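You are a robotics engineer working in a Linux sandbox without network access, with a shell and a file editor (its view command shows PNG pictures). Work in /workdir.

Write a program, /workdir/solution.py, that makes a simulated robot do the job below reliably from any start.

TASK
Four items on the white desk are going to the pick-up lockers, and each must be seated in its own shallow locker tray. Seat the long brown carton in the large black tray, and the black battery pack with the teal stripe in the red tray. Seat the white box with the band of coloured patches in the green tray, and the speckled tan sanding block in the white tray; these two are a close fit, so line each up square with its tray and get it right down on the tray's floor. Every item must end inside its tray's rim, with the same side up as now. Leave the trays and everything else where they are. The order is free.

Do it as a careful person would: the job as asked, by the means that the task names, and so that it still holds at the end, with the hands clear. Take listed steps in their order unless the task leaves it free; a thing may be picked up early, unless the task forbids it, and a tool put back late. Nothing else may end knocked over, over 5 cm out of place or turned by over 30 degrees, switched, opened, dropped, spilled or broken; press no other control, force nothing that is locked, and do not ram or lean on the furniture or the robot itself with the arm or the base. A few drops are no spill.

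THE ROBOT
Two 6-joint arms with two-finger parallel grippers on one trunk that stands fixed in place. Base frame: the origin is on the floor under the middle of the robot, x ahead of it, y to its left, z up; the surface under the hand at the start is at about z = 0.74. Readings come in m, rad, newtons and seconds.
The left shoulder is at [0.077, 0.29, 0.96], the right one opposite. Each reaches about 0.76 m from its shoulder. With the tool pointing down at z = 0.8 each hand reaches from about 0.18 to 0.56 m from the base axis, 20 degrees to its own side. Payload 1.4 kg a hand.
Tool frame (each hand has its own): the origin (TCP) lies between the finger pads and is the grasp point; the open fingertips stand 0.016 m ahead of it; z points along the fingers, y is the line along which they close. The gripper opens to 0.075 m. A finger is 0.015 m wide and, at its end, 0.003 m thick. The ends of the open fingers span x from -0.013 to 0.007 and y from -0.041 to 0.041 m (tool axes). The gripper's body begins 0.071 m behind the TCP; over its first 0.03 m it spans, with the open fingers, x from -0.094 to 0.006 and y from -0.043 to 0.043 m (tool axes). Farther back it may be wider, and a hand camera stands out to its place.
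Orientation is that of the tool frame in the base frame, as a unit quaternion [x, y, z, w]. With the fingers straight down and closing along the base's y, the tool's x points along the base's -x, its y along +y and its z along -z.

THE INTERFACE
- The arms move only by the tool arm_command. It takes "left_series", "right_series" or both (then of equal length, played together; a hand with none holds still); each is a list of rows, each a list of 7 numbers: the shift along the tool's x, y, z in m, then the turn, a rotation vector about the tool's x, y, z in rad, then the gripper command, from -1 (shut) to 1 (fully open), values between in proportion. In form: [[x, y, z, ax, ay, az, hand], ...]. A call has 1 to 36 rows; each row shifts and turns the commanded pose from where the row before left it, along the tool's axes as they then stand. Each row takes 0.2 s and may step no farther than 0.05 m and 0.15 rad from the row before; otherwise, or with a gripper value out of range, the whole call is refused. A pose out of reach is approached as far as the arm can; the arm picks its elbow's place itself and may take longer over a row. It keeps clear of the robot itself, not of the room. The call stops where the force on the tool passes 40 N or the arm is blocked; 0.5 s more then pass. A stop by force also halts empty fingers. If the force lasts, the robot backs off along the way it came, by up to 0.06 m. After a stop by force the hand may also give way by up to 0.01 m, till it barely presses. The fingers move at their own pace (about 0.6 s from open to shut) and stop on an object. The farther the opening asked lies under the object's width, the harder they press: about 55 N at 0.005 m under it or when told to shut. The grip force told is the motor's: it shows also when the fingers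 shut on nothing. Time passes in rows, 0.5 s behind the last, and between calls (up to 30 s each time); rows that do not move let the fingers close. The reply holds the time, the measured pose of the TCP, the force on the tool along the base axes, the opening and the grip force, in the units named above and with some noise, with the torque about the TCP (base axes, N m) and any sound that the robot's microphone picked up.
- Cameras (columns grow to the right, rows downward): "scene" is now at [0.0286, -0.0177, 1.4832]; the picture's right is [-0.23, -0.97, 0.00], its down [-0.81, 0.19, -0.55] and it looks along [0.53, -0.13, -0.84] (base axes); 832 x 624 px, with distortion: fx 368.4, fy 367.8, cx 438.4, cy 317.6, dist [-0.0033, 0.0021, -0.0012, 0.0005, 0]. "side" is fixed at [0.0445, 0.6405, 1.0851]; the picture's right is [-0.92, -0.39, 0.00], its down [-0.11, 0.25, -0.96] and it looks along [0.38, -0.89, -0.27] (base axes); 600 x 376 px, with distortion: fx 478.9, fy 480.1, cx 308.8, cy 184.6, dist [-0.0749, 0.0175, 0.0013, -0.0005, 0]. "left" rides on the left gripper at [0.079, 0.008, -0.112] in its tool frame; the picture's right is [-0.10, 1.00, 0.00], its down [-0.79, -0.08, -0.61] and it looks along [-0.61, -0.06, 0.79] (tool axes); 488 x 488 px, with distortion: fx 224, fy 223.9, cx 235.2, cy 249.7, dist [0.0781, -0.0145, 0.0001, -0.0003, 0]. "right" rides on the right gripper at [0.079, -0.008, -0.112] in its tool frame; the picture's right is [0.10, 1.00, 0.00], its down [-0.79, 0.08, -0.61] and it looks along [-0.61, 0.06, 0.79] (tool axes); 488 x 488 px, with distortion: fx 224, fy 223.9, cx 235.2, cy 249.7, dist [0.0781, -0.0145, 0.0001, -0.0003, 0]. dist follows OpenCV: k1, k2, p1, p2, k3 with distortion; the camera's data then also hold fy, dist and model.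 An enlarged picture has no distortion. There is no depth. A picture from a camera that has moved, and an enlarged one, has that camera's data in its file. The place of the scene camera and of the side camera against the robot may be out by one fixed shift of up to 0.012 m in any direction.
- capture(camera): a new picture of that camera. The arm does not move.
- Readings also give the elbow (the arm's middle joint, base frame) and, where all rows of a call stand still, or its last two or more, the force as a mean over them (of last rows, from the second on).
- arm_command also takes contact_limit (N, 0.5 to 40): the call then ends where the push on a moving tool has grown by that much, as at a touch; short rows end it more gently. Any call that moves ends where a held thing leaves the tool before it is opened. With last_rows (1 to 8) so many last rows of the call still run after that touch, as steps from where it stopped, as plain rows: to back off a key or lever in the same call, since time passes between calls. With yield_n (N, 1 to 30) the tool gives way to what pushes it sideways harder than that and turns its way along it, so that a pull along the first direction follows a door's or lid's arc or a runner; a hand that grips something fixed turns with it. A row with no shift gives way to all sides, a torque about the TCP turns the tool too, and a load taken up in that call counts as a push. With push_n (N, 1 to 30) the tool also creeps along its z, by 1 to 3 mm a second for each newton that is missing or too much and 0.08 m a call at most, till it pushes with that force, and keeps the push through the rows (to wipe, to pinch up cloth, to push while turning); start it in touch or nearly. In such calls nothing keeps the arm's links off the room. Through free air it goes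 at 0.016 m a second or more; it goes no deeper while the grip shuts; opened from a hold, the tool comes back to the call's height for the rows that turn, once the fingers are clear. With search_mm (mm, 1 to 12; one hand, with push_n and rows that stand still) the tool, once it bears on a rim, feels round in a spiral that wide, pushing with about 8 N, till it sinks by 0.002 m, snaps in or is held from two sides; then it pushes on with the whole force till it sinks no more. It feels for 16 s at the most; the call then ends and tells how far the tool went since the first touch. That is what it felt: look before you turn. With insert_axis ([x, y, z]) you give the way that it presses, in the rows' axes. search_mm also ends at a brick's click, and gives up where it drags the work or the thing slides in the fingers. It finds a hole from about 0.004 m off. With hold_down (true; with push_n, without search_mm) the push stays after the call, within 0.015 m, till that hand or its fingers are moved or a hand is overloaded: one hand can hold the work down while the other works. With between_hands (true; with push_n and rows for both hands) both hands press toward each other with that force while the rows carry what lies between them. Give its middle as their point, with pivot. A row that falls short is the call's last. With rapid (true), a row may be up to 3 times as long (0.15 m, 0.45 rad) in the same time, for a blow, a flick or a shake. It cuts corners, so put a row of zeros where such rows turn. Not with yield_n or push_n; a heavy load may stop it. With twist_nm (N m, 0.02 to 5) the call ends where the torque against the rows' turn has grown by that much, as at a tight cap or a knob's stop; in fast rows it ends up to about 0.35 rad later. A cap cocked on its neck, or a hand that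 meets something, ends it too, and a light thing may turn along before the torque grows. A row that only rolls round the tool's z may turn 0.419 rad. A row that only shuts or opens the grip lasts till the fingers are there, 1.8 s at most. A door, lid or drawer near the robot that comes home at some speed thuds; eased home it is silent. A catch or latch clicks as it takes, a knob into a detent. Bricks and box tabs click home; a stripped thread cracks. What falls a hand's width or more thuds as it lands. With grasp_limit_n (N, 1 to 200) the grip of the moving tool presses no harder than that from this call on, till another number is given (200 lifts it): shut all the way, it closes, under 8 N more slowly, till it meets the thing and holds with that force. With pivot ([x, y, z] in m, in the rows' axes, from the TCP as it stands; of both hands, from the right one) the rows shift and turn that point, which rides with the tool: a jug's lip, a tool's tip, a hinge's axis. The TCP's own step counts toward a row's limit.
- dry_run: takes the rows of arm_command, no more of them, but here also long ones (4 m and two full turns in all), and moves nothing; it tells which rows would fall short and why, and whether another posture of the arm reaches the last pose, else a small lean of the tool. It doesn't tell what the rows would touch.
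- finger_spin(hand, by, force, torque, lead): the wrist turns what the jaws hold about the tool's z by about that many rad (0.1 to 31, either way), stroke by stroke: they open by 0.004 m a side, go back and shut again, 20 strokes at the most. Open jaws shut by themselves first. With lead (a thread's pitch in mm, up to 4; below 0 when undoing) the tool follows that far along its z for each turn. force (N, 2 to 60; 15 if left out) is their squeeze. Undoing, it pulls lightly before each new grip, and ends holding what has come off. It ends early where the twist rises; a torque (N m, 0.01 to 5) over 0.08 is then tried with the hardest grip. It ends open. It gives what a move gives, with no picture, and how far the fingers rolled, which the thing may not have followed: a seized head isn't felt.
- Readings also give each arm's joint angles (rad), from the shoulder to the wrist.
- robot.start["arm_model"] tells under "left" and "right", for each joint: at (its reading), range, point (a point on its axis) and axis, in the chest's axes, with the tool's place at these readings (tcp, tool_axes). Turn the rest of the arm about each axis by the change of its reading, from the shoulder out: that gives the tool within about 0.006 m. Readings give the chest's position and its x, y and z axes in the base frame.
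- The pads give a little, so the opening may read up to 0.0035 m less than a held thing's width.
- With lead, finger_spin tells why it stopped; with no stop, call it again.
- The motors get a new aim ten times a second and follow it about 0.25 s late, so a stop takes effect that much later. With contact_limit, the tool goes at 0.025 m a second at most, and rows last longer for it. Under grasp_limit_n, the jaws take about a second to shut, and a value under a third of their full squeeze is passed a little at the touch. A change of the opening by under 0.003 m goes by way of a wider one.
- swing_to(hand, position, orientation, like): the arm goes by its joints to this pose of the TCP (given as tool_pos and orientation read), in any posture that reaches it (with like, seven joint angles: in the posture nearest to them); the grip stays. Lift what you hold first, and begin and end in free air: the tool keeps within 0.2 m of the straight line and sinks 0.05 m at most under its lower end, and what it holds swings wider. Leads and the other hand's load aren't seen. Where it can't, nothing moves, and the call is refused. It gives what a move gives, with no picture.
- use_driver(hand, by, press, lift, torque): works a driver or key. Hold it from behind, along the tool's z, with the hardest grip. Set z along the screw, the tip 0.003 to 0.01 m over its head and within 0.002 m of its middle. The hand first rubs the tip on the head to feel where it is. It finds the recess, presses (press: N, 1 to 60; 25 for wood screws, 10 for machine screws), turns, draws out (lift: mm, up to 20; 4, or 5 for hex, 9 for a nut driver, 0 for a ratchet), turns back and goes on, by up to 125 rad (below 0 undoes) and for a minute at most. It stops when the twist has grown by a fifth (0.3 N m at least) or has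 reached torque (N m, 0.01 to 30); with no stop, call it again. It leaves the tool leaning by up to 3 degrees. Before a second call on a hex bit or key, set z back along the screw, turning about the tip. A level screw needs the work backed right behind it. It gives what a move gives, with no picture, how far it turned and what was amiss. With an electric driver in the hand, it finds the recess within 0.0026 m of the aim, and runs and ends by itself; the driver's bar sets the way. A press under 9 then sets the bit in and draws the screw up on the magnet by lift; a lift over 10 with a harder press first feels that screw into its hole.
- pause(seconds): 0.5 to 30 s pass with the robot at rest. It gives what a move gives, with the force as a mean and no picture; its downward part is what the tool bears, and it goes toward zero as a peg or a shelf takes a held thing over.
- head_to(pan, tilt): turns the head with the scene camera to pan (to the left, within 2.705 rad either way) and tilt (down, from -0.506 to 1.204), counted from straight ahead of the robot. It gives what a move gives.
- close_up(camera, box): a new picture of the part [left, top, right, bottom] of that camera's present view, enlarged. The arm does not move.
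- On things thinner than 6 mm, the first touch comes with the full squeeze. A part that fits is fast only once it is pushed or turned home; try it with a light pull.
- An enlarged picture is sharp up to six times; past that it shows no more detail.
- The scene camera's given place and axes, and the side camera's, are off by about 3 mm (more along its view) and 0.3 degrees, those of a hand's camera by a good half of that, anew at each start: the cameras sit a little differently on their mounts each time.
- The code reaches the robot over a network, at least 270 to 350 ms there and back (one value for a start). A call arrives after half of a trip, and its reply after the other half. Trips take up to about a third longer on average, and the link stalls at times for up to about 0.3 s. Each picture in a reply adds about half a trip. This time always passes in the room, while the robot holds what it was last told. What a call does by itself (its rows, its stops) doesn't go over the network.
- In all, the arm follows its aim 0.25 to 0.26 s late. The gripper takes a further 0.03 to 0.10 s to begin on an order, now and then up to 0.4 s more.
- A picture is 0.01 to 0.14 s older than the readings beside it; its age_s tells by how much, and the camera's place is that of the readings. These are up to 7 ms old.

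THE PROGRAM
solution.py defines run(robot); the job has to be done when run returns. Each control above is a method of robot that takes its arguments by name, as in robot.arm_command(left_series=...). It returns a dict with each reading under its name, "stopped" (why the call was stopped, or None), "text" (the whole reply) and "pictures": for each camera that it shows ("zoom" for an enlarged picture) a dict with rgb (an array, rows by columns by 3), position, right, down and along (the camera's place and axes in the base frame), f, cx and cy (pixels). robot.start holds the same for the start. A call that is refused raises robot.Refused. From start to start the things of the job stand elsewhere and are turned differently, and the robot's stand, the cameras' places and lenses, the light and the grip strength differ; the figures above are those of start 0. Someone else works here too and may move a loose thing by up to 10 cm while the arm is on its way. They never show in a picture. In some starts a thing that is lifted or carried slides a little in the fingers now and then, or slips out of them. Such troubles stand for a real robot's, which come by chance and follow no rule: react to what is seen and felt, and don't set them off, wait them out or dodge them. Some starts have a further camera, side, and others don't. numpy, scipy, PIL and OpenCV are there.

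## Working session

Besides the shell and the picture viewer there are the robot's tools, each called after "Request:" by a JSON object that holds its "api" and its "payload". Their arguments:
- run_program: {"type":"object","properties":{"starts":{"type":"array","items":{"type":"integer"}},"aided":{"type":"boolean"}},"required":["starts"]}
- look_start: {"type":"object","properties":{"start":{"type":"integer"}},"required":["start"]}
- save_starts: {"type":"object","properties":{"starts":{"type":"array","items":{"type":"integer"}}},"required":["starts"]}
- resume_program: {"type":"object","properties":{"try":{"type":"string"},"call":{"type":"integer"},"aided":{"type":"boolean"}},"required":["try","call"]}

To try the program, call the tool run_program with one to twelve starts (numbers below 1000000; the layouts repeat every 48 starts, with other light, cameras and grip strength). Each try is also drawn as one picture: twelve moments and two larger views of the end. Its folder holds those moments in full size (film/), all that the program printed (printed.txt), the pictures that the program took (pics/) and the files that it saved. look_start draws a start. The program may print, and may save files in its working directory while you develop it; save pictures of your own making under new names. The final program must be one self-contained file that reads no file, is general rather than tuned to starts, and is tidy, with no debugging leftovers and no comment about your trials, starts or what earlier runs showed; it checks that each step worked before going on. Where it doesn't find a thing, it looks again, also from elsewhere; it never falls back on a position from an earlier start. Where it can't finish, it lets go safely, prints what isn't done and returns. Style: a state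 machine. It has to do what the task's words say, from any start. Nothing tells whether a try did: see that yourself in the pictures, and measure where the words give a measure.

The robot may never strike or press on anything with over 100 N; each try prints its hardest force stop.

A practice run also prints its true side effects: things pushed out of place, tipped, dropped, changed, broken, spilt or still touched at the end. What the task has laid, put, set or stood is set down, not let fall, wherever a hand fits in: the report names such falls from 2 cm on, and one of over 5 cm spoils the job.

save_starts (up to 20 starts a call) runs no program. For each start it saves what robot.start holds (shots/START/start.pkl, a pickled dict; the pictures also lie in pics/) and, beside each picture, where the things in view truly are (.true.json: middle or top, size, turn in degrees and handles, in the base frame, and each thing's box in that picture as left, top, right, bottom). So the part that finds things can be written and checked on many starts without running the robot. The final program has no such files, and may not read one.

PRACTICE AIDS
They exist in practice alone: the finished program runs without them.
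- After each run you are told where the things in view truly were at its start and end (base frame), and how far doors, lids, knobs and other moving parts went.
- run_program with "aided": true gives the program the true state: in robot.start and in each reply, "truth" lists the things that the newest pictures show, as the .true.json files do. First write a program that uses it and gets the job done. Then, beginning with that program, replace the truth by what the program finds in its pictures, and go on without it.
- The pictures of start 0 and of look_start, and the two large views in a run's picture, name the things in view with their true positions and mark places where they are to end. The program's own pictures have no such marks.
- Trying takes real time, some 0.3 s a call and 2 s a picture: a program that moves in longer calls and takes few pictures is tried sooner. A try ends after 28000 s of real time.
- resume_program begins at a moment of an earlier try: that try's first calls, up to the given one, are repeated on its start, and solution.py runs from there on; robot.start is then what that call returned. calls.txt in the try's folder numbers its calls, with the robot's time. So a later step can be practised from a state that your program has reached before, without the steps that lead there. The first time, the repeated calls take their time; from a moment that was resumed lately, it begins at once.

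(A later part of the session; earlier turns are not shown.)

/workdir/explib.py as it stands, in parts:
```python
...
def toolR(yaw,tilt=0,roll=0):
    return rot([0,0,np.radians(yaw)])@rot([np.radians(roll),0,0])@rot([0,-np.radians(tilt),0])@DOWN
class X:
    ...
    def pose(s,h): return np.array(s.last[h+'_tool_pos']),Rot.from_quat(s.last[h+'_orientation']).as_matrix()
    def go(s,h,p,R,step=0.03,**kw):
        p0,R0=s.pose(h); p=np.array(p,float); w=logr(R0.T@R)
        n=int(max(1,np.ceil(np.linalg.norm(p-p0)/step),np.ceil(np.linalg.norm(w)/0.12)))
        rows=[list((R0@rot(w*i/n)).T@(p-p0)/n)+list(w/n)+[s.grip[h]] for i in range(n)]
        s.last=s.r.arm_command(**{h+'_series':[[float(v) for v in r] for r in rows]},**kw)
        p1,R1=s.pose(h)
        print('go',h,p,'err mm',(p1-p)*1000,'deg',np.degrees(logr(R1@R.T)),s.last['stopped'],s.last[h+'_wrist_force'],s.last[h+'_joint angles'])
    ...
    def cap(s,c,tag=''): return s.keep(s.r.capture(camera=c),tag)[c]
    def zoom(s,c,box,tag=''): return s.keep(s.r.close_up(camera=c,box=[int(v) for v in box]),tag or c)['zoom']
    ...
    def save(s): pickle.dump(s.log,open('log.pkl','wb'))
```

View /workdir/v/a.png

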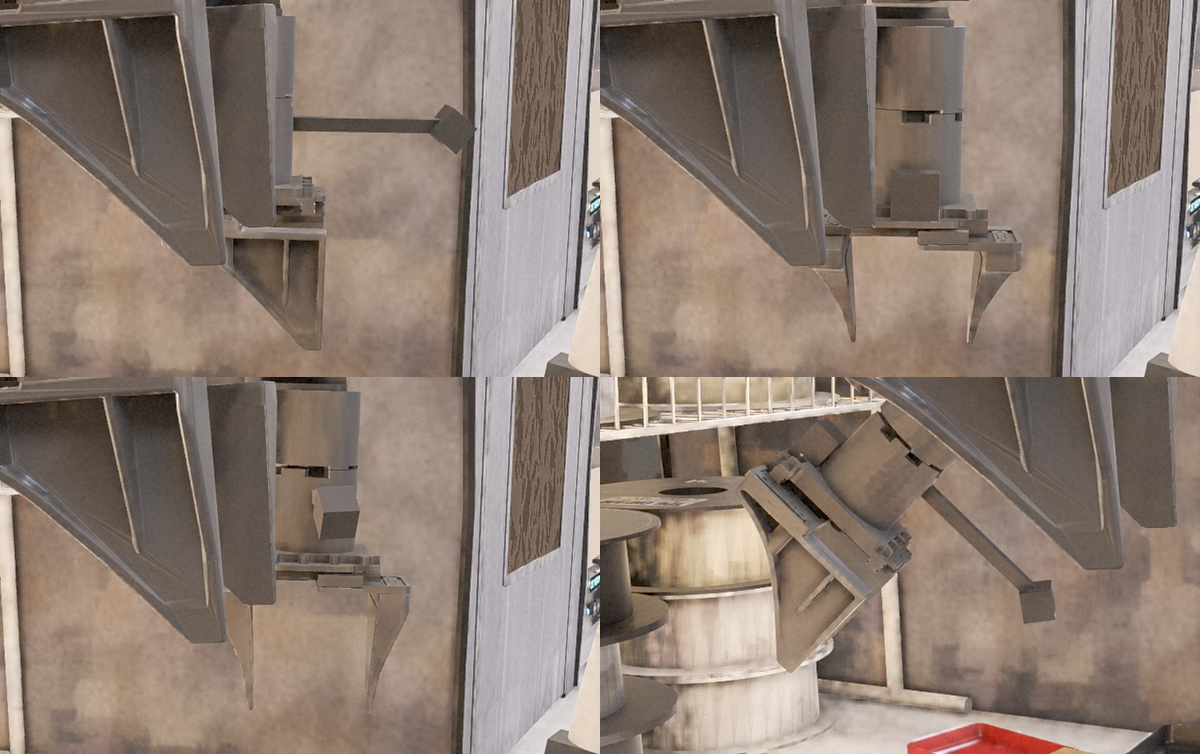

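View /workdir/v/b.png

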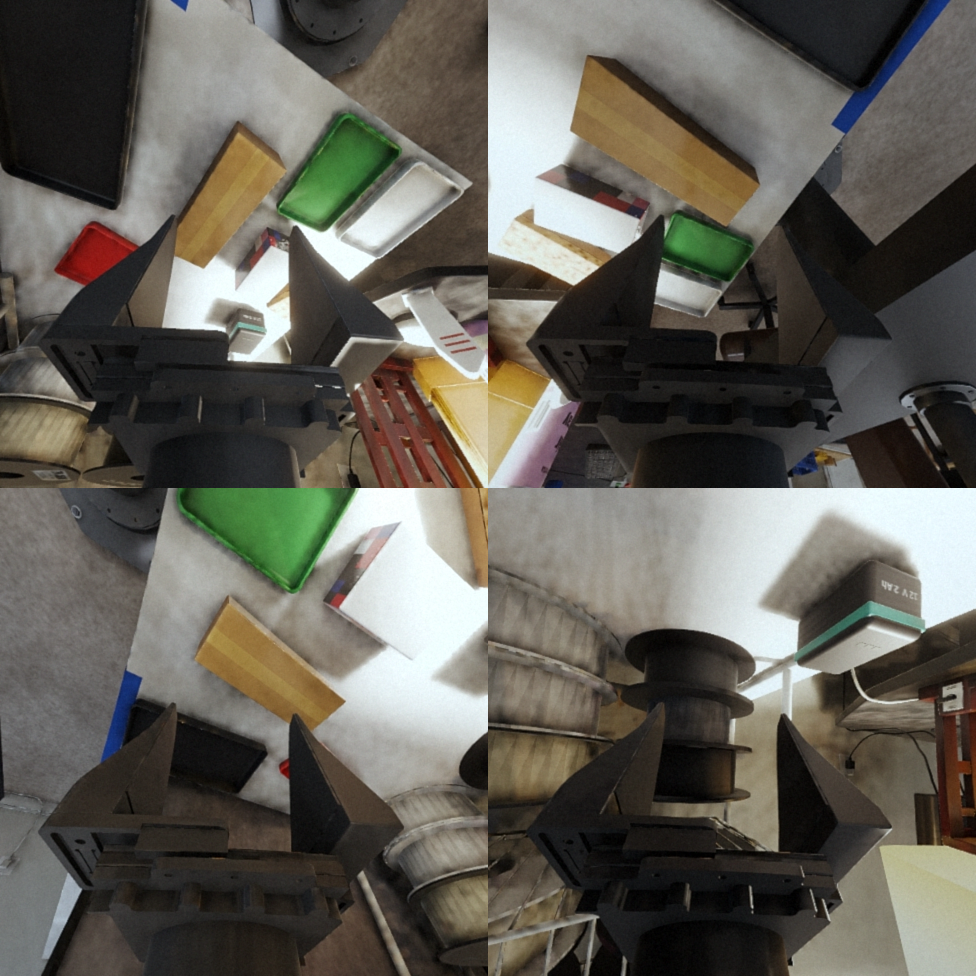

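```bash
cd /workdir; cat > util.py <<'E'
import numpy as np, json, cv2, pickle
np.set_printoptions(precision=4,suppress=True,linewidth=200)
def load(f):
    p=json.load(open(f.replace('.png','.json')))
    p={k:(np.array(v) if isinstance(v,list) else v) for k,v in p.items()}
    p['rgb']=cv2.imread(f)[:,:,::-1].copy(); return p
def ray(p,u,v): return p['along']+p['right']*(u-p['cx'])/p['f']+p['down']*(v-p['cy'])/p['f']
def back(p,u,v,z=0.74):
    d=ray(p,u,v); return p['position']+d*(z-p['position'][2])/d[2]
E
python3 -c "
from util import *
from scipy.spatial.transform import Rotation as Rot
p=load('runs/002_start0/pics/007_zoom.png')
for n,uv in dict(r1=(690,105),r2=(740,240),r3=(800,400),l1=(134,10),l2=(128,600),f1=(340,625),f2=(640,587),spool=(325,85),spool2=(530,55),foot=(207,150),footR=(692,105),tape=(640,560),tape2=(830,540)).items(): print(n,back(p,*uv))
L=pickle.load(open('runs/003_start0/log.pkl','rb'))
def tool(l,pts,axis):
    P=np.array(l['read']['right_tool_pos']);R=Rot.from_quat(l['read']['right_orientation']).as_matrix(); p=l['pic']
    for n,(u,v,c) in pts.items():
        o=R.T@(p['position']-P); d=R.T@ray(p,u,v); t=(c-o[axis])/d[axis]; print(n,o+t*d)
tool(L[0],dict(tipR=(320,349,-.04),tipL=(304,349,-.04),baseR=(326,232,-.06),mid=(230,275,-.04),camT=(446,104,0),camR=(476,127,0),camB=(459,153,0),camL=(430,130,0),stalk=(294,124,0)),1)
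print()
tool(L[2],dict(tipL=(254,338,0),tipR=(970-600,343,0),in1=(972-600,252,0),o1=(1020-600,268,0),o2=(1000-600,285,0),o3=(985-600,310,0),o4=(977-600,330,0),top=(1021-600,232,0),cylR=(963-600,100,-.044),cylL=(877-600,100,-.044),camL=(892-600,172,.079),camR=(940-600,220,.079)),0)
print()
tool(L[6],dict(tip=(790-600,671-377,-.04),tipb=(779-600,660-377,-.04),baseR=(878-600,585-377,-.05),baseL=(742-600,485-377,0.0),baseL2=(760-600,490-377,-.04),b3=(775-600,570-377,-0.04),body=(910-600,555-377,0),bodyL=(800-600,453-377,0),cam=(1038-600,602-377,0),stalk=(925-600,488-377,0)),1)
"

```

```text
r1 [ 0.6695 -0.353   0.74  ]
r2 [ 0.5183 -0.3547  0.74  ]
r3 [ 0.3682 -0.3569  0.74  ]
l1 [0.8543 0.1482 0.74  ]
l2 [0.2762 0.1474 0.74  ]
f1 [0.2417 0.0052 0.74  ]
f2 [ 0.2425 -0.202   0.74  ]
spool [ 0.7341 -0.0267  0.74  ]
spool2 [ 0.7487 -0.2206  0.74  ]
foot [0.6697 0.0829 0.74  ]
footR [ 0.6693 -0.3548  0.74  ]
tape [ 0.2611 -0.2066  0.74  ]
tape2 [ 0.259  -0.3429  0.74  ]
tipR [ 0.0142 -0.04    0.0348]
tipL [ 0.003  -0.04    0.0349]
baseR [ 0.0182 -0.06   -0.0443]
mid [-0.0484 -0.04   -0.0176]
camT [ 0.0909  0.     -0.1353]
camR [ 0.1105  0.     -0.121 ]
camB [ 0.1003  0.     -0.1046]
camL [ 0.0813  0.     -0.1191]
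stalk [-0.0053 -0.     -0.1228]

tipL [ 0.     -0.0308  0.0122]
tipR [0.     0.0465 0.0165]
in1 [ 0.      0.0473 -0.045 ]
o1 [ 0.      0.0789 -0.034 ]
o2 [ 0.      0.0659 -0.0228]
o3 [ 0.      0.0563 -0.006 ]
o4 [0.     0.0511 0.0076]
top [ 0.      0.079  -0.0578]
cylR [-0.044   0.038  -0.1455]
cylL [-0.044  -0.0135 -0.1462]
camL [ 0.079  -0.0039 -0.0876]
camR [ 0.079   0.0299 -0.0532]

tip [ 0.0069 -0.04    0.0366]
tipb [-0.0036 -0.04    0.036 ]
baseR [ 0.0095 -0.05   -0.0493]
baseL [-0.0947  0.     -0.051 ]
baseL2 [-0.0895 -0.04   -0.0445]
b3 [-0.0469 -0.04   -0.0102]
body [ 0.012   0.     -0.0937]
bodyL [-0.0817  0.     -0.0929]
cam [ 0.0922  0.     -0.1301]
stalk [-0.0104  0.     -0.1328]
```

```bash
cd /workdir; cat explib.py - > solution.py <<'E'
def region(p,pts):
    d=np.array(pts)-p['position']; z=d@p['along']
    u=p['cx']+p['f']*(d@p['right'])/z; v=p['cy']+p['f']*(d@p['down'])/z
    H,W=p['rgb'].shape[:2]
    return [max(0,u.min()),max(0,v.min()),min(W,u.max()),min(H,v.max())]
def run(robot):
    x=X(robot)
    T={t['name']:t for t in robot.start['truth'] if 'centre' in t}
    def park(h):
        s=1 if h=='left' else -1
        if h=='right' and x.pose(h)[0][1]<-0.33:
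            x.go(h,[0.19,-0.42,1.03],toolR(-40)); x.go(h,[0.20,-0.33,1.03],toolR(-12))
        x.go(h,[0.24,0.275*s,1.05],toolR(-8*s,8))
    park('left'); park('right')
    x.last=robot.head_to(pan=0,tilt=1.02)
    p=x.cap('scene','full')
    x.zoom('scene',region(p,[[0.22,-0.37,0.74],[0.22,0.27,0.74],[0.8,0,0.79]]),'desk')
    x.zoom('scene',region(p,[[0.22,-0.12,0.74],[0.22,0.27,0.74],[0.8,0,0.79]]),'deskL')
    for h,s in(('left',1),('right',-1)):
        for P,a,t in(([0.40,0.08*s,0.92],0,0),([0.48,0.07*s,0.85],0,0),([0.48,0.07*s,0.85],40,0),([0.48,0.07*s,0.85],-50,0),([0.37,0.07*s,0.85],0,0),([0.57,0.03*s,0.87],-20*s,25),([0.60,0.03*s,0.88],-25*s,40)):
            x.go(h,P,toolR(a,t)); x.zoom(h,[44,0,444,340],h)
        x.go(h,[0.4,0.15*s,0.97],toolR(0,10)); park(h)
    x.save()
E
```

```text
(no output)
```

Request:
{"api": "run_program", "payload": {"starts": [0,3,5,7,10,13], "aided": true}}

```text
start 0: the program ran to its end; ended at 55 s after 38 calls; force stops 0; side effects: none; picture: runs/004_start0/film.png
truly, at the start (base frame, m): small carton middle [0.398, -0.114, 0.766], turned 172.0 degrees; scrap tray top [0.372, -0.279, 0.744], turned -177.0 degrees; box of colour swatches middle [0.46, -0.005, 0.762], turned 0.0 degrees; pass tray top [0.32, -0.005, 0.744], turned 0.0 degrees; sanding block middle [0.497, 0.089, 0.755], turned -19.0 degrees; bearing tray top [0.32, 0.095, 0.744], turned 0.0 degrees; battery pack middle [0.627, 0.047, 0.765], turned -83.0 degrees; reject tray top [0.575, -0.229, 0.744], turned 163.0 degrees; scrap tray middle [0.372, -0.279, 0.75], turned -177.0 degrees; bearing tray middle [0.32, 0.095, 0.748], turned 0.0 degrees; printed feather ornament middle [0.417, 0.277, 0.804], turned -30.0 degrees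; pass tray middle [0.32, -0.005, 0.748], turned 0.0 degrees; reject tray middle [0.575, -0.229, 0.748], turned 163.0 degrees; hair spray can cap middle [0.435, 0.45, 0.963], turned -82.0 degrees; computer mouse middle [0.465, 0.35, 0.763], turned -65.0 degrees; hair spray can middle [0.435, 0.45, 0.855], turned -82.0 degrees
truly, at the end (base frame, m): small carton middle [0.398, -0.114, 0.766], turned 172.0 degrees; scrap tray top [0.372, -0.279, 0.744], turned -177.0 degrees; box of colour swatches middle [0.46, -0.005, 0.762], turned 0.0 degrees; pass tray top [0.32, -0.005, 0.744], turned 0.0 degrees; sanding block middle [0.497, 0.089, 0.755], turned -19.0 degrees; bearing tray top [0.32, 0.095, 0.744], turned 0.0 degrees; battery pack middle [0.627, 0.047, 0.765], turned -83.0 degrees; reject tray top [0.575, -0.229, 0.744], turned 163.0 degrees; hair spray can cap middle [0.435, 0.45, 0.963], turned -82.0 degrees; printed feather ornament middle [0.417, 0.277, 0.804], turned -30.0 degrees; hair spray can middle [0.435, 0.45, 0.855], turned -82.0 degrees; scrap tray middle [0.372, -0.279, 0.75], turned -177.0 degrees; bearing tray middle [0.32, 0.095, 0.748], turned 0.0 degrees; left tent flap middle [0.311, -0.627, 1.138], turned to 0.0 degrees (shut 0.0, open 88.0); computer mouse middle [0.465, 0.35, 0.763], turned -65.0 degrees; pass tray middle [0.32, -0.005, 0.748], turned 0.0 degrees
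truly, parts that move: left tent flap turns from 0 (shut) to 88 (open) degrees: 0 at the start, 0 to 0 on the way, 0 at the end; table lamp switch turns from -19 (shut) to 19 (open) degrees: 19 at the start, 19 to 19 on the way, 19 at the end
ne [-8.7, 2.9, -2.0] [0.466, 1.25, 0.0, 0.365, 1.386, 1.569, 0.464]
go left [0.48 0.07 0.85] err mm [-17.5   9.6  -7.4] deg [ 2.7207  5.2592 -0.445 ] None [11.0, -5.5, -1.5] [0.417, 1.054, 0.0, 0.799, 1.391, 1.578, 1.108]
go left [0.48 0.07 0.85] err mm [10.9 -2.3  0.4] deg [-2.319  -2.9978 55.4879] None [-7.3, 4.1, -3.7] [0.454, 1.148, 0.0, 0.565, 1.367, 1.588, 0.548]
go left [0.37 0.07 0.85] err mm [-31.6  17.3  21.3] deg [ 4.7055  8.6077 -0.6886] None [6.9, -4.5, 0.0] [0.579, 0.667, 0.0, 1.408, 1.237, 1.559, 0.565]
go left [0.57 0.03 0.87] err mm [ 1.6 -4.1 11.8] deg [-1.2646 -2.0313  0.0923] None [-1.4, 0.2, 0.9] [0.499, 1.168, 0.0, 0.435, 1.066, 1.634, 0.14]
go left [0.6  0.03 0.88] err mm [ -6.3   4.  -21.5] deg [1.6912 3.389  0.5073] None [11.8, -7.1, -0.5] [0.466, 0.981, 0.0, 0.942, 0.586, 1.593, 0.03]
go left [0.4  0.15 0.97] err mm [3.  1.7 0.8] deg [-0.7293 -1.2501 -0.8691] None [6.1, -2.4, 3.2] [0.393, 0.375, 0.0, 1.398, 1.18, 1.63, 0.374]
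go left [0.24  0.275 1.05 ] err mm [-1.9  0.2  3.1] deg [ 0.2551 -0.2956  0.7745] None [1.3, -2.0, 0.5] [0.141, -0.264, 0.0, 1.742, 1.522, 1.578, 0.014]
go right [ 0.4  -0.08  0.92] err mm [-1.7 -2.5  4. ] deg [ 0.4584 -0.4584  0.3438] None [-6.4, -4.2, -1.6] [0.517, 0.674, 0.0, 1.143, 1.312, 1.567, 0.511]
go right [ 0.48 -0.07  0.85] err mm [-5.3  1.6 -5.9] deg [-0.6875  1.4896  0.    ] None [-1.3, 0.6, 0.5] [0.468, 1.29, 0.0, 0.323, 1.559, 1.571, 0.468]
go right [ 0.48 -0.07  0.85] err mm [-0.8 -0.4 -4.3] deg [ -0.0691  -0.1482 -27.1425] None [3.4, 1.3, -0.4] [0.478, 1.278, 0.0, 0.335, 1.527, 1.573, 0.255]
go right [ 0.48 -0.07  0.85] err mm [-1.5  2.1 -2.9] deg [-0.1592  0.2006  0.6097] None [10.1, 3.7, 0.1] [0.419, 0.977, 0.0, 0.913, 1.255, 1.573, 1.281]
go right [ 0.37 -0.07  0.85] err mm [ 1.5 -0.7  1.5] deg [ 0.2292 -0.1146 -0.9167] None [6.0, 4.0, -0.4] [0.571, 0.66, 0.0, 1.461, 1.019, 1.569, 0.585]
go right [ 0.57 -0.03  0.87] err mm [ 1.2  4.7 18.8] deg [ 1.1716 -1.9335  0.2425] None [-3.7, -1.4, 2.4] [0.501, 1.23, 0.0, 0.281, 1.159, 1.632, 0.134]
go right [ 0.6  -0.03  0.88] err mm [ -5.2  -2.7 -25.2] deg [-1.5683  2.7439  0.2274] None [5.9, 3.6, -1.9] [0.468, 0.976, 0.0, 0.974, 0.548, 1.59, 0.019]
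go right [ 0.4  -0.15  0.97] err mm [3.8 1.  2.1] deg [ 0.4167 -1.3642  0.4966] None [3.5, 2.0, 1.1] [0.401, 0.384, 0.0, 1.379, 1.192, 1.641, 0.386]
go right [ 0.24  -0.275  1.05 ] err mm [ 0.  -1.1  3.4] deg [-0.157  -0.1741 -0.6519] None [2.9, 2.0, 2.1] [0.134, -0.257, 0.0, 1.737, 1.522, 1.574, 0.005]

start 3: the program ran to its end; ended at 51 s after 40 calls; force stops 1, the hardest at 40 N; side effects: none; picture: runs/004_start3/film.png
truly, at the start (base frame, m): small carton middle [0.413, -0.04, 0.766], turned -1.0 degrees; scrap tray top [0.42, -0.16, 0.744], turned 0.0 degrees; box of colour swatches middle [0.51, 0.095, 0.762], turned 0.0 degrees; pass tray top [0.348, 0.074, 0.744], turned 85.0 degrees; sanding block middle [0.576, 0.206, 0.755], turned -6.0 degrees; bearing tray top [0.366, 0.196, 0.744], turned 175.0 degrees; battery pack middle [0.552, 0.007, 0.765], turned 179.0 degrees; reject tray top [0.673, -0.016, 0.744], turned 133.0 degrees; left tent flap middle [0.361, -0.527, 1.138], turned to 0.0 degrees (shut 0.0, open 88.0); bearing tray middle [0.366, 0.196, 0.748], turned 175.0 degrees; pass tray middle [0.348, 0.074, 0.748], turned 85.0 degrees; left tent hem middle [0.361, -0.528, 0.78], turned to 0.0 degrees (shut 0.0, open 88.0); printed feather ornament middle [0.467, 0.377, 0.804], turned -30.0 degrees; computer mouse middle [0.515, 0.45, 0.763], turned -65.0 degrees; hair spray can cap middle [0.485, 0.55, 0.963], turned -82.0 degrees; scrap tray middle [0.42, -0.16, 0.75], turned 0.0 degrees
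truly, at the end (base frame, m): small carton middle [0.413, -0.04, 0.766], turned -1.0 degrees; scrap tray top [0.42, -0.16, 0.744], turned 0.0 degrees; box of colour swatches middle [0.452, 0.108, 0.762], turned -2.0 degrees; pass tray top [0.348, 0.074, 0.744], turned 85.0 degrees; sanding block middle [0.576, 0.206, 0.755], turned -6.0 degrees; bearing tray top [0.366, 0.196, 0.744], turned 175.0 degrees; battery pack middle [0.552, 0.007, 0.765], turned 179.0 degrees; reject tray top [0.673, -0.016, 0.744], turned 133.0 degrees; left tent flap middle [0.361, -0.527, 1.138], turned to 0.0 degrees (shut 0.0, open 88.0); bearing tray middle [0.366, 0.196, 0.748], turned 175.0 degrees; printed feather ornament middle [0.467, 0.377, 0.804], turned -30.0 degrees; scrap tray middle [0.42, -0.16, 0.75], turned 0.0 degrees; hair spray can cap middle [0.485, 0.55, 0.963], turned -82.0 degrees; pass tray middle [0.348, 0.074, 0.748], turned 85.0 degrees; left tent hem middle [0.361, -0.528, 0.78], turned to 0.0 degrees (shut 0.0, open 88.0); hair spray can middle [0.485, 0.55, 0.855], turned -82.0 degrees
truly, parts that move: left tent flap turns from 0 (shut) to 88 (open) degrees: 0 at the start, 0 to 0 on the way, 0 at the end; left tent hem turns from 0 (shut) to 88 (open) degrees: 0 at the start, 0 to 0 on the way, 0 at the end
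, -0.7] [0.572, 0.588, 0.0, 1.525, 0.942, 1.569, 0.56]
go left [0.57 0.03 0.87] err mm [-12.1   2.8 -11.1] deg [1.1569 2.6799 0.4435] None [-0.2, 0.3, 0.3] [0.499, 1.237, 0.0, 0.365, 1.159, 1.634, 0.147]
go left [0.6  0.03 0.88] err mm [ 3.6 -2.4  6.8] deg [-0.5745 -1.4938  0.3269] None [-13.0, 6.0, -1.8] [0.469, 0.923, 0.0, 0.981, 0.511, 1.599, 0.03]
go left [0.4  0.15 0.97] err mm [ 3.1  0.4 -6.1] deg [ 0.8587  0.5964 -0.6148] None [-5.6, 2.4, -2.2] [0.401, 0.419, 0.0, 1.365, 1.213, 1.646, 0.382]
go left [0.24  0.275 1.05 ] err mm [2.9 1.7 3.2] deg [-0.4292 -0.7059  0.2724] None [2.2, -1.0, 2.4] [0.124, -0.258, 0.0, 1.737, 1.51, 1.564, -0.01]
go right [ 0.4  -0.08  0.92] err mm [-154.7 -181.6  122.7] deg [ 1.1472 -6.998   7.9158] stopped in row 3 (right hand): the force on the tool passed its limit at 40 N (the readings are from after the stop); the commanded pose is now the measured one [0.3, -0.6, -0.6] [0.188, -0.227, 0.0, 1.758, 1.485, 1.566, 0.051]
go right [ 0.48 -0.07  0.85] err mm [-246.9 -187.3  200.9] deg [ 0.2292 -2.0624  0.5729] stopped in row 4 (right hand): the arm was blocked (forearm on something outside); the commanded pose is now the measured one [1.2, -1.6, 0.4] [0.199, -0.187, 0.0, 1.703, 1.588, 1.574, 0.188]
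go right [ 0.48 -0.07  0.85] err mm [-248.1 -185.9  197.1] deg [  1.0179  -2.1141 -38.3906] stopped in row 4 (right hand): the arm was blocked (forearm on something outside); the commanded pose is now the measured one [-0.7, -1.0, 1.6] [0.209, -0.195, 0.0, 1.726, 1.571, 1.576, 0.182]
go right [ 0.48 -0.07  0.85] err mm [-248.  -185.9  197.1] deg [-0.8371 -2.3561 51.5963] None [-0.6, -1.4, 0.9] [0.209, -0.195, 0.0, 1.726, 1.571, 1.576, 0.182]
go right [ 0.37 -0.07  0.85] err mm [-138.  -185.9  197.1] deg [ 0.2291 -2.4059  1.6039] None [0.1, -0.9, 0.2] [0.209, -0.195, 0.0, 1.726, 1.571, 1.576, 0.182]
go right [ 0.57 -0.03  0.87] err mm [-338.  -225.9  177.1] deg [ -4.0625  22.3212 -18.1135] None [0.4, -1.4, 0.7] [0.209, -0.195, 0.0, 1.726, 1.571, 1.576, 0.182]
go right [ 0.6  -0.03  0.88] err mm [-367.9 -225.9  167. ] deg [ -8.5243  36.8723 -22.4779] None [-0.1, -1.7, 0.1] [0.209, -0.195, 0.0, 1.726, 1.571, 1.576, 0.182]
go right [ 0.4  -0.15  0.97] err mm [-167.9 -105.9   77. ] deg [0.0885 7.5934 1.6189] None [-0.5, -0.8, 1.3] [0.209, -0.195, 0.0, 1.726, 1.569, 1.576, 0.182]
go right [ 0.24  -0.275  1.05 ] err mm [-7.9 19.1 -3. ] deg [-0.2739  5.5908 -6.3771] None [-0.3, -1.6, 0.4] [0.209, -0.195, 0.0, 1.726, 1.569, 1.576, 0.182]

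start 5: the program ran to its end; ended at 60 s after 38 calls; force stops 0; side effects: none; picture: runs/004_start5/film.png
truly, at the start (base frame, m): small carton middle [0.421, -0.146, 0.766], turned 4.0 degrees; scrap tray top [0.489, -0.267, 0.744], turned -175.0 degrees; box of colour swatches middle [0.614, -0.003, 0.762], turned 174.0 degrees; pass tray top [0.42, -0.005, 0.744], turned 0.0 degrees; sanding block middle [0.645, 0.084, 0.755], turned -3.0 degrees; bearing tray top [0.396, 0.097, 0.744], turned 4.0 degrees; battery pack middle [0.737, -0.089, 0.765], turned -33.0 degrees; reject tray top [0.602, -0.132, 0.744], turned -161.0 degrees; bearing tray middle [0.396, 0.097, 0.748], turned 4.0 degrees; pass tray middle [0.42, -0.005, 0.748], turned 0.0 degrees; printed feather ornament middle [0.517, 0.277, 0.804], turned -30.0 degrees; scrap tray middle [0.489, -0.267, 0.75], turned -175.0 degrees; computer mouse middle [0.565, 0.35, 0.763], turned -65.0 degrees; reject tray middle [0.602, -0.132, 0.748], turned -161.0 degrees; hair spray can cap middle [0.535, 0.45, 0.963], turned -82.0 degrees; hair spray can middle [0.535, 0.45, 0.855], turned -82.0 degrees
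truly, at the end (base frame, m): small carton middle [0.421, -0.146, 0.766], turned 4.0 degrees; scrap tray top [0.489, -0.267, 0.744], turned -175.0 degrees; box of colour swatches middle [0.614, -0.003, 0.762], turned 174.0 degrees; pass tray top [0.42, -0.005, 0.744], turned 0.0 degrees; sanding block middle [0.645, 0.084, 0.755], turned -3.0 degrees; bearing tray top [0.396, 0.097, 0.744], turned 4.0 degrees; battery pack middle [0.737, -0.089, 0.765], turned -33.0 degrees; reject tray top [0.602, -0.132, 0.744], turned -161.0 degrees; hair spray can cap middle [0.535, 0.45, 0.963], turned -82.0 degrees; printed feather ornament middle [0.517, 0.277, 0.804], turned -30.0 degrees; bearing tray middle [0.396, 0.097, 0.748], turned 4.0 degrees; scrap tray middle [0.489, -0.267, 0.75], turned -175.0 degrees; left tent flap middle [0.411, -0.627, 1.138], turned to 0.0 degrees (shut 0.0, open 88.0); hair spray can middle [0.535, 0.45, 0.855], turned -82.0 degrees; computer mouse middle [0.565, 0.35, 0.763], turned -65.0 degrees
truly, parts that move: left tent flap turns from 0 (shut) to 88 (open) degrees: 0 at the start, 0 to 0 on the way, 0 at the end; table lamp switch turns from -19 (shut) to 19 (open) degrees: 19 at the start, 19 to 19 on the way, 19 at the end
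0.4] [0.468, 1.206, 0.0, 0.445, 1.473, 1.569, 0.475]
go left [0.48 0.07 0.85] err mm [ -4.8   1.3 -14.3] deg [ 0.9492  2.4192 -0.592 ] None [12.4, -6.0, 0.5] [0.421, 1.063, 0.0, 0.801, 1.321, 1.571, 1.108]
go left [0.48 0.07 0.85] err mm [14.7 -4.   0.5] deg [-1.5925 -3.6865  0.7699] None [-3.1, 2.3, -2.3] [0.525, 1.26, 0.0, 0.344, 1.47, 1.578, -0.335]
go left [0.37 0.07 0.85] err mm [-10.1   7.2   8.6] deg [ 1.8346  3.3252 -0.4587] None [7.3, -2.8, 0.2] [0.574, 0.668, 0.0, 1.429, 1.11, 1.567, 0.565]
go left [0.57 0.03 0.87] err mm [-0.8 -3.1 12.7] deg [-1.2756 -1.6637  0.4295] None [-8.8, 5.1, -0.6] [0.499, 1.152, 0.0, 0.463, 1.059, 1.632, 0.145]
go left [0.6  0.03 0.88] err mm [ -4.4   2.4 -17.2] deg [ 1.33    2.1656 -0.2699] None [11.4, -6.2, -0.6] [0.468, 0.965, 0.0, 0.965, 0.557, 1.592, 0.017]
go left [0.4  0.15 0.97] err mm [ 4.2 -1.6  0.4] deg [-0.6553 -0.9078 -0.4026] None [6.6, -3.4, 1.9] [0.398, 0.393, 0.0, 1.374, 1.194, 1.634, 0.386]
go left [0.24  0.275 1.05 ] err mm [-2.7  3.   3.1] deg [ 0.2629 -0.6398  0.3197] None [2.2, -2.5, 2.1] [0.129, -0.276, 0.0, 1.749, 1.518, 1.574, -0.005]
go right [ 0.4  -0.08  0.92] err mm [3.  0.  3.6] deg [ 0.5729 -0.9167  0.3438] None [-7.3, -5.5, -2.0] [0.517, 0.691, 0.0, 1.115, 1.316, 1.569, 0.511]
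go right [ 0.48 -0.07  0.85] err mm [0.8 7.  1.8] deg [ 0.9167 -1.6041 -0.3437] None [-10.5, -5.4, -1.7] [0.471, 1.175, 0.0, 0.513, 1.422, 1.571, 0.478]
go right [ 0.48 -0.07  0.85] err mm [ 32.7  16.  -15.6] deg [  5.5873  -6.9233 -20.5619] None [-12.8, -6.8, -5.6] [0.485, 1.272, 0.0, 0.375, 1.34, 1.567, 0.145]
go right [ 0.48 -0.07  0.85] err mm [-33.7 -15.   11.6] deg [-4.3894  8.5021  1.0336] None [12.0, 4.7, -0.1] [0.417, 0.993, 0.0, 0.846, 1.47, 1.581, 1.271]
go right [ 0.37 -0.07  0.85] err mm [-2.8 -3.   1.9] deg [-0.9167  1.0312 -1.0312] None [2.0, 0.2, -0.9] [0.574, 0.665, 0.0, 1.454, 1.045, 1.574, 0.592]
go right [ 0.57 -0.03  0.87] err mm [-3.2  4.1  5.6] deg [ 0.6475 -0.1075  0.0747] None [-3.7, -0.5, 0.9] [0.501, 1.251, 0.0, 0.281, 1.169, 1.625, 0.14]
go right [ 0.6  -0.03  0.88] err mm [ 1.3  1.7 -0.5] deg [-0.1193  0.0976 -0.0857] None [6.9, 3.8, 0.4] [0.469, 0.944, 0.0, 0.956, 0.543, 1.593, 0.026]
go right [ 0.4  -0.15  0.97] err mm [ 0.9 -2.6 -3.2] deg [ 0.0343 -0.2125  0.9232] None [0.0, 0.3, -0.4] [0.394, 0.387, 0.0, 1.396, 1.192, 1.637, 0.374]
go right [ 0.24  -0.275  1.05 ] err mm [-1.8 -0.2  2.7] deg [-0.141  -0.4022 -0.653 ] None [1.5, 1.6, 3.6] [0.14, -0.269, 0.0, 1.747, 1.517, 1.576, 0.01]

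start 7: the program ran to its end; ended at 56 s after 38 calls; force stops 0; side effects: none; picture: runs/004_start7/film.png
truly, at the start (base frame, m): small carton middle [0.421, -0.103, 0.766], turned -180.0 degrees; scrap tray top [0.471, -0.251, 0.744], turned -178.0 degrees; box of colour swatches middle [0.474, 0.0, 0.762], turned 89.0 degrees; pass tray top [0.37, -0.005, 0.744], turned 0.0 degrees; sanding block middle [0.651, 0.103, 0.755], turned -142.0 degrees; bearing tray top [0.353, 0.096, 0.744], turned -177.0 degrees; battery pack middle [0.675, -0.126, 0.765], turned -2.0 degrees; reject tray top [0.57, -0.12, 0.744], turned -90.0 degrees; scrap tray middle [0.471, -0.251, 0.75], turned -178.0 degrees; bearing tray middle [0.353, 0.096, 0.748], turned -177.0 degrees; pass tray middle [0.37, -0.005, 0.748], turned 0.0 degrees; reject tray middle [0.57, -0.12, 0.748], turned -90.0 degrees; printed feather ornament middle [0.467, 0.277, 0.804], turned -30.0 degrees; hair spray can cap middle [0.485, 0.45, 0.963], turned -82.0 degrees; computer mouse middle [0.515, 0.35, 0.763], turned -65.0 degrees; hair spray can middle [0.485, 0.45, 0.855], turned -82.0 degrees
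truly, at the end (base frame, m): small carton middle [0.421, -0.103, 0.766], turned -180.0 degrees; scrap tray top [0.471, -0.251, 0.744], turned -178.0 degrees; box of colour swatches middle [0.474, 0.0, 0.762], turned 89.0 degrees; pass tray top [0.37, -0.005, 0.744], turned 0.0 degrees; sanding block middle [0.651, 0.103, 0.755], turned -142.0 degrees; bearing tray top [0.353, 0.096, 0.744], turned -177.0 degrees; battery pack middle [0.675, -0.126, 0.765], turned -2.0 degrees; reject tray top [0.57, -0.12, 0.744], turned -90.0 degrees; hair spray can cap middle [0.485, 0.45, 0.963], turned -82.0 degrees; printed feather ornament middle [0.467, 0.277, 0.804], turned -30.0 degrees; hair spray can middle [0.485, 0.45, 0.855], turned -82.0 degrees; bearing tray middle [0.353, 0.096, 0.748], turned -177.0 degrees; left tent flap middle [0.361, -0.627, 1.138], turned to 0.0 degrees (shut 0.0, open 88.0); scrap tray middle [0.471, -0.251, 0.75], turned -178.0 degrees; computer mouse middle [0.515, 0.35, 0.763], turned -65.0 degrees; pass tray middle [0.37, -0.005, 0.748], turned 0.0 degrees
truly, parts that move: left tent flap turns from 0 (shut) to 88 (open) degrees: 0 at the start, 0 to 0 on the way, 0 at the end; left tent left zip slides from 0 (shut) to 637 (open) mm: 0 at the start, 0 to 0 on the way, 0 at the end; table lamp switch turns from -19 (shut) to 19 (open) degrees: 19 at the start, 19 to 19 on the way, 19 at the end
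] None [-2.3, 1.1, 0.0] [0.468, 1.26, 0.0, 0.37, 1.531, 1.569, 0.466]
go left [0.48 0.07 0.85] err mm [ 1.9 -1.  -4.9] deg [-0.0784  0.2154 -0.1219] None [-2.2, 0.7, -0.9] [0.417, 1.038, 0.0, 0.806, 1.3, 1.567, 1.114]
go left [0.48 0.07 0.85] err mm [-0.2  4.1 -0.9] deg [-0.1954 -0.4191 26.4586] None [2.0, -1.4, -0.3] [0.487, 1.265, 0.0, 0.346, 1.525, 1.573, 0.077]
go left [0.37 0.07 0.85] err mm [-0.6  2.1 -0.3] deg [ 0.2292  0.3438 -0.573 ] None [4.5, -2.3, -0.8] [0.574, 0.665, 0.0, 1.463, 1.023, 1.571, 0.562]
go left [0.57 0.03 0.87] err mm [-0.1 -4.2 10.9] deg [-1.0148 -1.116   0.2314] None [-1.3, -0.4, 1.6] [0.501, 1.234, 0.0, 0.3, 1.148, 1.632, 0.145]
go left [0.6  0.03 0.88] err mm [ -5.7   3.9 -20.1] deg [ 1.5571  2.3761 -0.0819] None [-6.4, 2.0, -2.7] [0.468, 0.963, 0.0, 0.979, 0.552, 1.595, 0.019]
go left [0.4  0.15 0.97] err mm [ 4.4 -2.5  5.4] deg [-0.8936 -2.174  -0.3083] None [4.2, -2.5, 1.8] [0.403, 0.374, 0.0, 1.382, 1.183, 1.639, 0.391]
go left [0.24  0.275 1.05 ] err mm [1.6 1.5 3.3] deg [ 0.1574 -0.0514  0.7728] None [2.1, -2.3, 2.0] [0.131, -0.251, 0.0, 1.731, 1.52, 1.574, 0.003]
go right [ 0.4  -0.08  0.92] err mm [-1.8 -3.9  4.1] deg [ 0.     -0.4584  0.2292] None [-9.9, -5.3, -1.9] [0.517, 0.677, 0.0, 1.138, 1.319, 1.574, 0.511]
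go right [ 0.48 -0.07  0.85] err mm [-0.3  4.5 -0.5] deg [ 0.     -0.2292 -0.1146] None [3.6, 1.8, -0.4] [0.468, 1.258, 0.0, 0.36, 1.522, 1.573, 0.471]
go right [ 0.48 -0.07  0.85] err mm [-2.1 -2.4 -4.5] deg [  0.1375   0.2949 -17.1553] None [4.4, 1.4, -1.8] [0.489, 1.285, 0.0, 0.321, 1.538, 1.566, 0.087]
go right [ 0.48 -0.07  0.85] err mm [-2.7  3.  -5.3] deg [-0.1663  0.4568  0.9699] None [12.5, 5.3, 0.2] [0.421, 0.984, 0.0, 0.911, 1.257, 1.571, 1.278]
go right [ 0.37 -0.07  0.85] err mm [ 2.1 -1.4  1.6] deg [ 0.      0.1146 -1.1459] None [-1.3, -1.7, -0.4] [0.569, 0.663, 0.0, 1.454, 1.026, 1.571, 0.588]
go right [ 0.57 -0.03  0.87] err mm [0.3 6.4 9.2] deg [ 1.0041 -1.344  -0.0196] None [-0.8, -0.5, 1.9] [0.504, 1.23, 0.0, 0.318, 1.133, 1.634, 0.141]
go right [ 0.6  -0.03  0.88] err mm [ -4.   -3.9 -10.2] deg [-1.3692  1.5262  0.0925] None [11.0, 7.2, -0.3] [0.466, 0.948, 0.0, 0.974, 0.557, 1.595, 0.016]
go right [ 0.4  -0.15  0.97] err mm [2.3 0.4 0.5] deg [ 0.5211 -0.9078  0.621 ] None [6.1, 3.0, 2.5] [0.398, 0.384, 0.0, 1.386, 1.192, 1.634, 0.382]
go right [ 0.24  -0.275  1.05 ] err mm [-1.3 -1.9  4.3] deg [-0.149  -0.2881 -0.6524] None [2.5, 0.7, 3.8] [0.131, -0.264, 0.0, 1.737, 1.524, 1.574, 0.002]

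start 10: the program ran to its end; ended at 58 s after 38 calls; force stops 0; side effects: none; picture: runs/004_start10/film.png
truly, at the start (base frame, m): small carton middle [0.404, -0.139, 0.766], turned 172.0 degrees; scrap tray top [0.42, -0.26, 0.744], turned 0.0 degrees; box of colour swatches middle [0.572, -0.064, 0.762], turned 175.0 degrees; pass tray top [0.387, -0.021, 0.744], turned -34.0 degrees; sanding block middle [0.57, 0.089, 0.755], turned -80.0 degrees; bearing tray top [0.389, 0.106, 0.744], turned 178.0 degrees; battery pack middle [0.699, 0.044, 0.765], turned -113.0 degrees; reject tray top [0.629, -0.227, 0.744], turned -10.0 degrees; bearing tray middle [0.389, 0.106, 0.748], turned 178.0 degrees; scrap tray middle [0.42, -0.26, 0.75], turned 0.0 degrees; pass tray middle [0.387, -0.021, 0.748], turned -34.0 degrees; printed feather ornament middle [0.467, 0.277, 0.804], turned -30.0 degrees; reject tray middle [0.629, -0.227, 0.748], turned -10.0 degrees; computer mouse middle [0.515, 0.35, 0.763], turned -65.0 degrees; hair spray can cap middle [0.485, 0.45, 0.963], turned -82.0 degrees; hair spray can middle [0.485, 0.45, 0.855], turned -82.0 degrees
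truly, at the end (base frame, m): small carton middle [0.404, -0.139, 0.766], turned 172.0 degrees; scrap tray top [0.42, -0.26, 0.744], turned 0.0 degrees; box of colour swatches middle [0.572, -0.064, 0.762], turned 175.0 degrees; pass tray top [0.387, -0.021, 0.744], turned -34.0 degrees; sanding block middle [0.57, 0.089, 0.755], turned -80.0 degrees; bearing tray top [0.389, 0.106, 0.744], turned 178.0 degrees; battery pack middle [0.699, 0.044, 0.765], turned -113.0 degrees; reject tray top [0.629, -0.227, 0.744], turned -10.0 degrees; hair spray can cap middle [0.485, 0.45, 0.963], turned -82.0 degrees; printed feather ornament middle [0.467, 0.277, 0.804], turned -30.0 degrees; scrap tray middle [0.42, -0.26, 0.75], turned 0.0 degrees; hair spray can middle [0.485, 0.45, 0.855], turned -82.0 degrees; bearing tray middle [0.389, 0.106, 0.748], turned 178.0 degrees; left tent flap middle [0.361, -0.627, 1.138], turned to 0.0 degrees (shut 0.0, open 88.0); computer mouse middle [0.515, 0.35, 0.763], turned -65.0 degrees; pass tray middle [0.387, -0.021, 0.748], turned -34.0 degrees
truly, parts that move: left tent flap turns from 0 (shut) to 88 (open) degrees: 0 at the start, 0 to 0 on the way, 0 at the end; table lamp switch turns from -19 (shut) to 19 (open) degrees: 19 at the start, 19 to 19 on the way, 19 at the end
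584] None [-4.6, 2.3, 0.5] [0.466, 1.265, 0.0, 0.344, 1.539, 1.564, 0.473]
go left [0.48 0.07 0.85] err mm [ 1.8  0.2 -7. ] deg [ 0.0194  0.6171 -0.5921] None [11.4, -5.7, -0.8] [0.415, 1.051, 0.0, 0.794, 1.307, 1.566, 1.103]
go left [0.48 0.07 0.85] err mm [-0.8  2.1 -0.2] deg [-0.0969 -0.2078  0.818 ] None [6.6, -3.0, -0.1] [0.529, 1.234, 0.0, 0.408, 1.496, 1.573, -0.33]
go left [0.37 0.07 0.85] err mm [1.9 0.5 0.3] deg [ 0.2292  0.     -0.3438] None [7.2, -3.3, -0.1] [0.574, 0.668, 0.0, 1.45, 1.025, 1.574, 0.569]
go left [0.57 0.03 0.87] err mm [-4.8 -1.3  3.6] deg [-0.1493  0.2843  0.1354] None [-4.3, 2.3, 1.0] [0.499, 1.227, 0.0, 0.337, 1.148, 1.63, 0.141]
go left [0.6  0.03 0.88] err mm [-0.4  0.6 -9.1] deg [0.4462 0.3961 0.055 ] None [-1.6, -0.6, -1.7] [0.468, 0.944, 0.0, 0.988, 0.52, 1.595, 0.023]
go left [0.4  0.15 0.97] err mm [ 4.2 -0.5  3.8] deg [-0.501  -1.136  -0.8493] None [-1.1, 0.5, -0.5] [0.398, 0.387, 0.0, 1.368, 1.201, 1.634, 0.377]
go left [0.24  0.275 1.05 ] err mm [0.7 0.1 3.5] deg [ 0.149  -0.2881  0.6524] None [3.4, -2.7, 4.4] [0.14, -0.257, 0.0, 1.737, 1.518, 1.576, 0.01]
go right [ 0.4  -0.08  0.92] err mm [-0.1 -3.3  6.4] deg [ 0.1146 -0.6875  0.1146] None [-8.7, -4.8, -3.6] [0.517, 0.681, 0.0, 1.122, 1.328, 1.576, 0.513]
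go right [ 0.48 -0.07  0.85] err mm [-4.1  1.9 -5.1] deg [-0.8021  1.1459 -0.1146] None [-1.5, 0.3, -1.0] [0.468, 1.286, 0.0, 0.326, 1.553, 1.574, 0.469]
go right [ 0.48 -0.07  0.85] err mm [ 0.2 -0.9 -1.1] deg [  0.336   -0.2469 -27.2562] None [2.2, 0.4, -1.0] [0.475, 1.278, 0.0, 0.321, 1.536, 1.569, 0.255]
go right [ 0.48 -0.07  0.85] err mm [-3.5  2.4 -7.6] deg [-0.0764  0.9209  1.0741] None [8.9, 4.3, 0.1] [0.419, 0.986, 0.0, 0.916, 1.253, 1.567, 1.274]
go right [ 0.37 -0.07  0.85] err mm [ 3.3 -0.1  0.8] deg [-0.1146 -0.3438 -1.1459] None [8.1, 4.7, -0.7] [0.572, 0.665, 0.0, 1.454, 1.019, 1.576, 0.592]
go right [ 0.57 -0.03  0.87] err mm [-2.   5.1  9.7] deg [ 0.5648 -0.854   0.504 ] None [-3.0, -1.6, 0.2] [0.504, 1.237, 0.0, 0.297, 1.155, 1.632, 0.133]
go right [ 0.6  -0.03  0.88] err mm [ -5.3  -2.6 -16.9] deg [-1.2975  2.0633 -0.0923] None [-9.0, -5.2, -2.1] [0.469, 0.958, 0.0, 0.979, 0.55, 1.595, 0.024]
go right [ 0.4  -0.15  0.97] err mm [ 4.9 -0.2  3.2] deg [ 0.8431 -1.8201  0.8787] None [7.4, 3.3, 2.6] [0.394, 0.377, 0.0, 1.386, 1.182, 1.634, 0.375]
go right [ 0.24  -0.275  1.05 ] err mm [0.1 0.7 2.6] deg [-0.1335 -0.1643 -1.0014] None [3.1, 1.4, 2.6] [0.143, -0.258, 0.0, 1.74, 1.517, 1.578, 0.021]

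start 13: the program ran to its end; ended at 52 s after 38 calls; force stops 0; side effects: none; picture: runs/004_start13/film.png
truly, at the start (base frame, m): small carton middle [0.326, -0.053, 0.766], turned -177.0 degrees; scrap tray top [0.346, -0.231, 0.744], turned 23.0 degrees; box of colour swatches middle [0.48, 0.054, 0.762], turned 21.0 degrees; pass tray top [0.32, 0.045, 0.744], turned 0.0 degrees; sanding block middle [0.548, 0.165, 0.755], turned -16.0 degrees; bearing tray top [0.32, 0.145, 0.744], turned 0.0 degrees; battery pack middle [0.599, -0.025, 0.765], turned 155.0 degrees; reject tray top [0.557, -0.13, 0.744], turned 176.0 degrees; pass tray middle [0.32, 0.045, 0.748], turned 0.0 degrees; bearing tray middle [0.32, 0.145, 0.748], turned 0.0 degrees; scrap tray middle [0.346, -0.231, 0.75], turned 23.0 degrees; printed feather ornament middle [0.417, 0.327, 0.804], turned -30.0 degrees; reject tray middle [0.557, -0.13, 0.748], turned 176.0 degrees; computer mouse middle [0.465, 0.4, 0.763], turned -65.0 degrees; hair spray can cap middle [0.435, 0.5, 0.963], turned -82.0 degrees; hair spray can middle [0.435, 0.5, 0.855], turned -82.0 degrees
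truly, at the end (base frame, m): small carton middle [0.326, -0.053, 0.766], turned -177.0 degrees; scrap tray top [0.346, -0.231, 0.744], turned 23.0 degrees; box of colour swatches middle [0.48, 0.054, 0.762], turned 21.0 degrees; pass tray top [0.32, 0.045, 0.744], turned 0.0 degrees; sanding block middle [0.548, 0.165, 0.755], turned -16.0 degrees; bearing tray top [0.32, 0.145, 0.744], turned 0.0 degrees; battery pack middle [0.599, -0.025, 0.765], turned 155.0 degrees; reject tray top [0.557, -0.13, 0.744], turned 176.0 degrees; hair spray can cap middle [0.435, 0.5, 0.963], turned -82.0 degrees; scrap tray middle [0.346, -0.231, 0.75], turned 23.0 degrees; printed feather ornament middle [0.417, 0.327, 0.804], turned -30.0 degrees; bearing tray middle [0.32, 0.145, 0.748], turned 0.0 degrees; left tent flap middle [0.311, -0.577, 1.138], turned to 0.0 degrees (shut 0.0, open 88.0); hair spray can middle [0.435, 0.5, 0.855], turned -82.0 degrees; pass tray middle [0.32, 0.045, 0.748], turned 0.0 degrees; computer mouse middle [0.465, 0.4, 0.763], turned -65.0 degrees
truly, parts that move: left tent flap turns from 0 (shut) to 88 (open) degrees: 0 at the start, 0 to 0 on the way, 0 at the end; left tent left zip slides from 0 (shut) to 637 (open) mm: 0 at the start, 0 to 0 on the way, 0 at the end; left tent hem turns from 0 (shut) to 88 (open) degrees: 0 at the start, 0 to 0 on the way, 0 at the end
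6] None [6.9, -4.0, -2.3] [0.466, 1.267, 0.0, 0.382, 1.515, 1.571, 0.468]
go left [0.48 0.07 0.85] err mm [ 6.5 -3.1 10.4] deg [-1.3503 -2.3206 -0.4841] None [-9.9, 3.2, -0.1] [0.417, 0.991, 0.0, 0.833, 1.272, 1.566, 1.107]
go left [0.48 0.07 0.85] err mm [0.3 1.8 3. ] deg [-1.2911 -0.2951 32.8634] None [2.9, -1.4, 0.2] [0.476, 1.236, 0.0, 0.389, 1.499, 1.557, 0.178]
go left [0.37 0.07 0.85] err mm [-0.5  0.6 -2.7] deg [-0.2292  0.3438 -0.8021] None [3.6, -1.9, -0.3] [0.574, 0.668, 0.0, 1.464, 1.014, 1.566, 0.56]
go left [0.57 0.03 0.87] err mm [-8.  2. -4.] deg [0.7092 1.5721 0.509 ] None [-2.2, 0.1, 1.1] [0.499, 1.25, 0.0, 0.316, 1.173, 1.637, 0.143]
go left [0.6  0.03 0.88] err mm [ 3.8 -1.1 -0.9] deg [ 0.3227 -0.8401 -0.0203] None [0.4, -0.9, -1.0] [0.469, 0.942, 0.0, 0.965, 0.524, 1.6, 0.017]
go left [0.4  0.15 0.97] err mm [ 5.1 -0.4 -0.3] deg [-0.0642 -0.2125 -0.5808] None [7.5, -2.9, 2.6] [0.396, 0.41, 0.0, 1.354, 1.213, 1.635, 0.38]
go left [0.24  0.275 1.05 ] err mm [-0.1  0.5  3.4] deg [ 0.133  -0.4017  0.7671] None [0.6, -1.9, 0.7] [0.138, -0.262, 0.0, 1.74, 1.518, 1.576, 0.01]
go right [ 0.4  -0.08  0.92] err mm [  2.1 -50.3  -8.3] deg [-5.2757 -0.3441 -4.1288] None [-0.6, -1.0, -0.5] [0.442, 0.641, 0.0, 1.25, 1.288, 1.656, 0.515]
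go right [ 0.48 -0.07  0.85] err mm [ 4.3 -0.5 -1.1] deg [-0.3438 -0.6875 -0.4584] None [2.6, 0.5, -0.5] [0.459, 1.274, 0.0, 0.326, 1.532, 1.581, 0.464]
go right [ 0.48 -0.07  0.85] err mm [-0.4 -1.9 -0.4] deg [ -0.2476  -0.337  -30.2441] None [-1.5, -0.4, 0.7] [0.473, 1.281, 0.0, 0.311, 1.548, 1.578, 0.302]
go right [ 0.48 -0.07  0.85] err mm [ -4.4   1.9 -11.2] deg [-0.8032  1.2594  0.9698] None [0.8, 1.0, -1.3] [0.421, 0.997, 0.0, 0.911, 1.258, 1.574, 1.278]
go right [ 0.37 -0.07  0.85] err mm [ 3.4 -1.3  1.8] deg [ 0.2292 -0.1146 -1.1459] None [6.7, 3.3, 0.1] [0.567, 0.663, 0.0, 1.454, 1.021, 1.569, 0.586]
go right [ 0.57 -0.03  0.87] err mm [-1.7  5.7 12.5] deg [ 0.8971 -1.1621  0.3392] None [-5.8, -3.2, 1.2] [0.503, 1.22, 0.0, 0.323, 1.141, 1.63, 0.136]
go right [ 0.6  -0.03  0.88] err mm [ -1.4  -0.9 -13.3] deg [-0.9065  1.2965 -0.0285] None [2.8, 1.7, 0.6] [0.468, 0.962, 0.0, 0.965, 0.543, 1.595, 0.023]
go right [ 0.4  -0.15  0.97] err mm [ 3.4 -0.1  0.2] deg [ 0.2825 -0.5548  0.7147] None [4.9, 2.6, 2.0] [0.396, 0.394, 0.0, 1.372, 1.203, 1.635, 0.379]
go right [ 0.24  -0.275  1.05 ] err mm [18.2 26.5 -3.5] deg [ 6.7877 -2.3827  4.4511] None [8.2, 12.7, -0.5] [0.166, -0.234, 0.0, 1.751, 1.428, 1.452, -0.035]
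```

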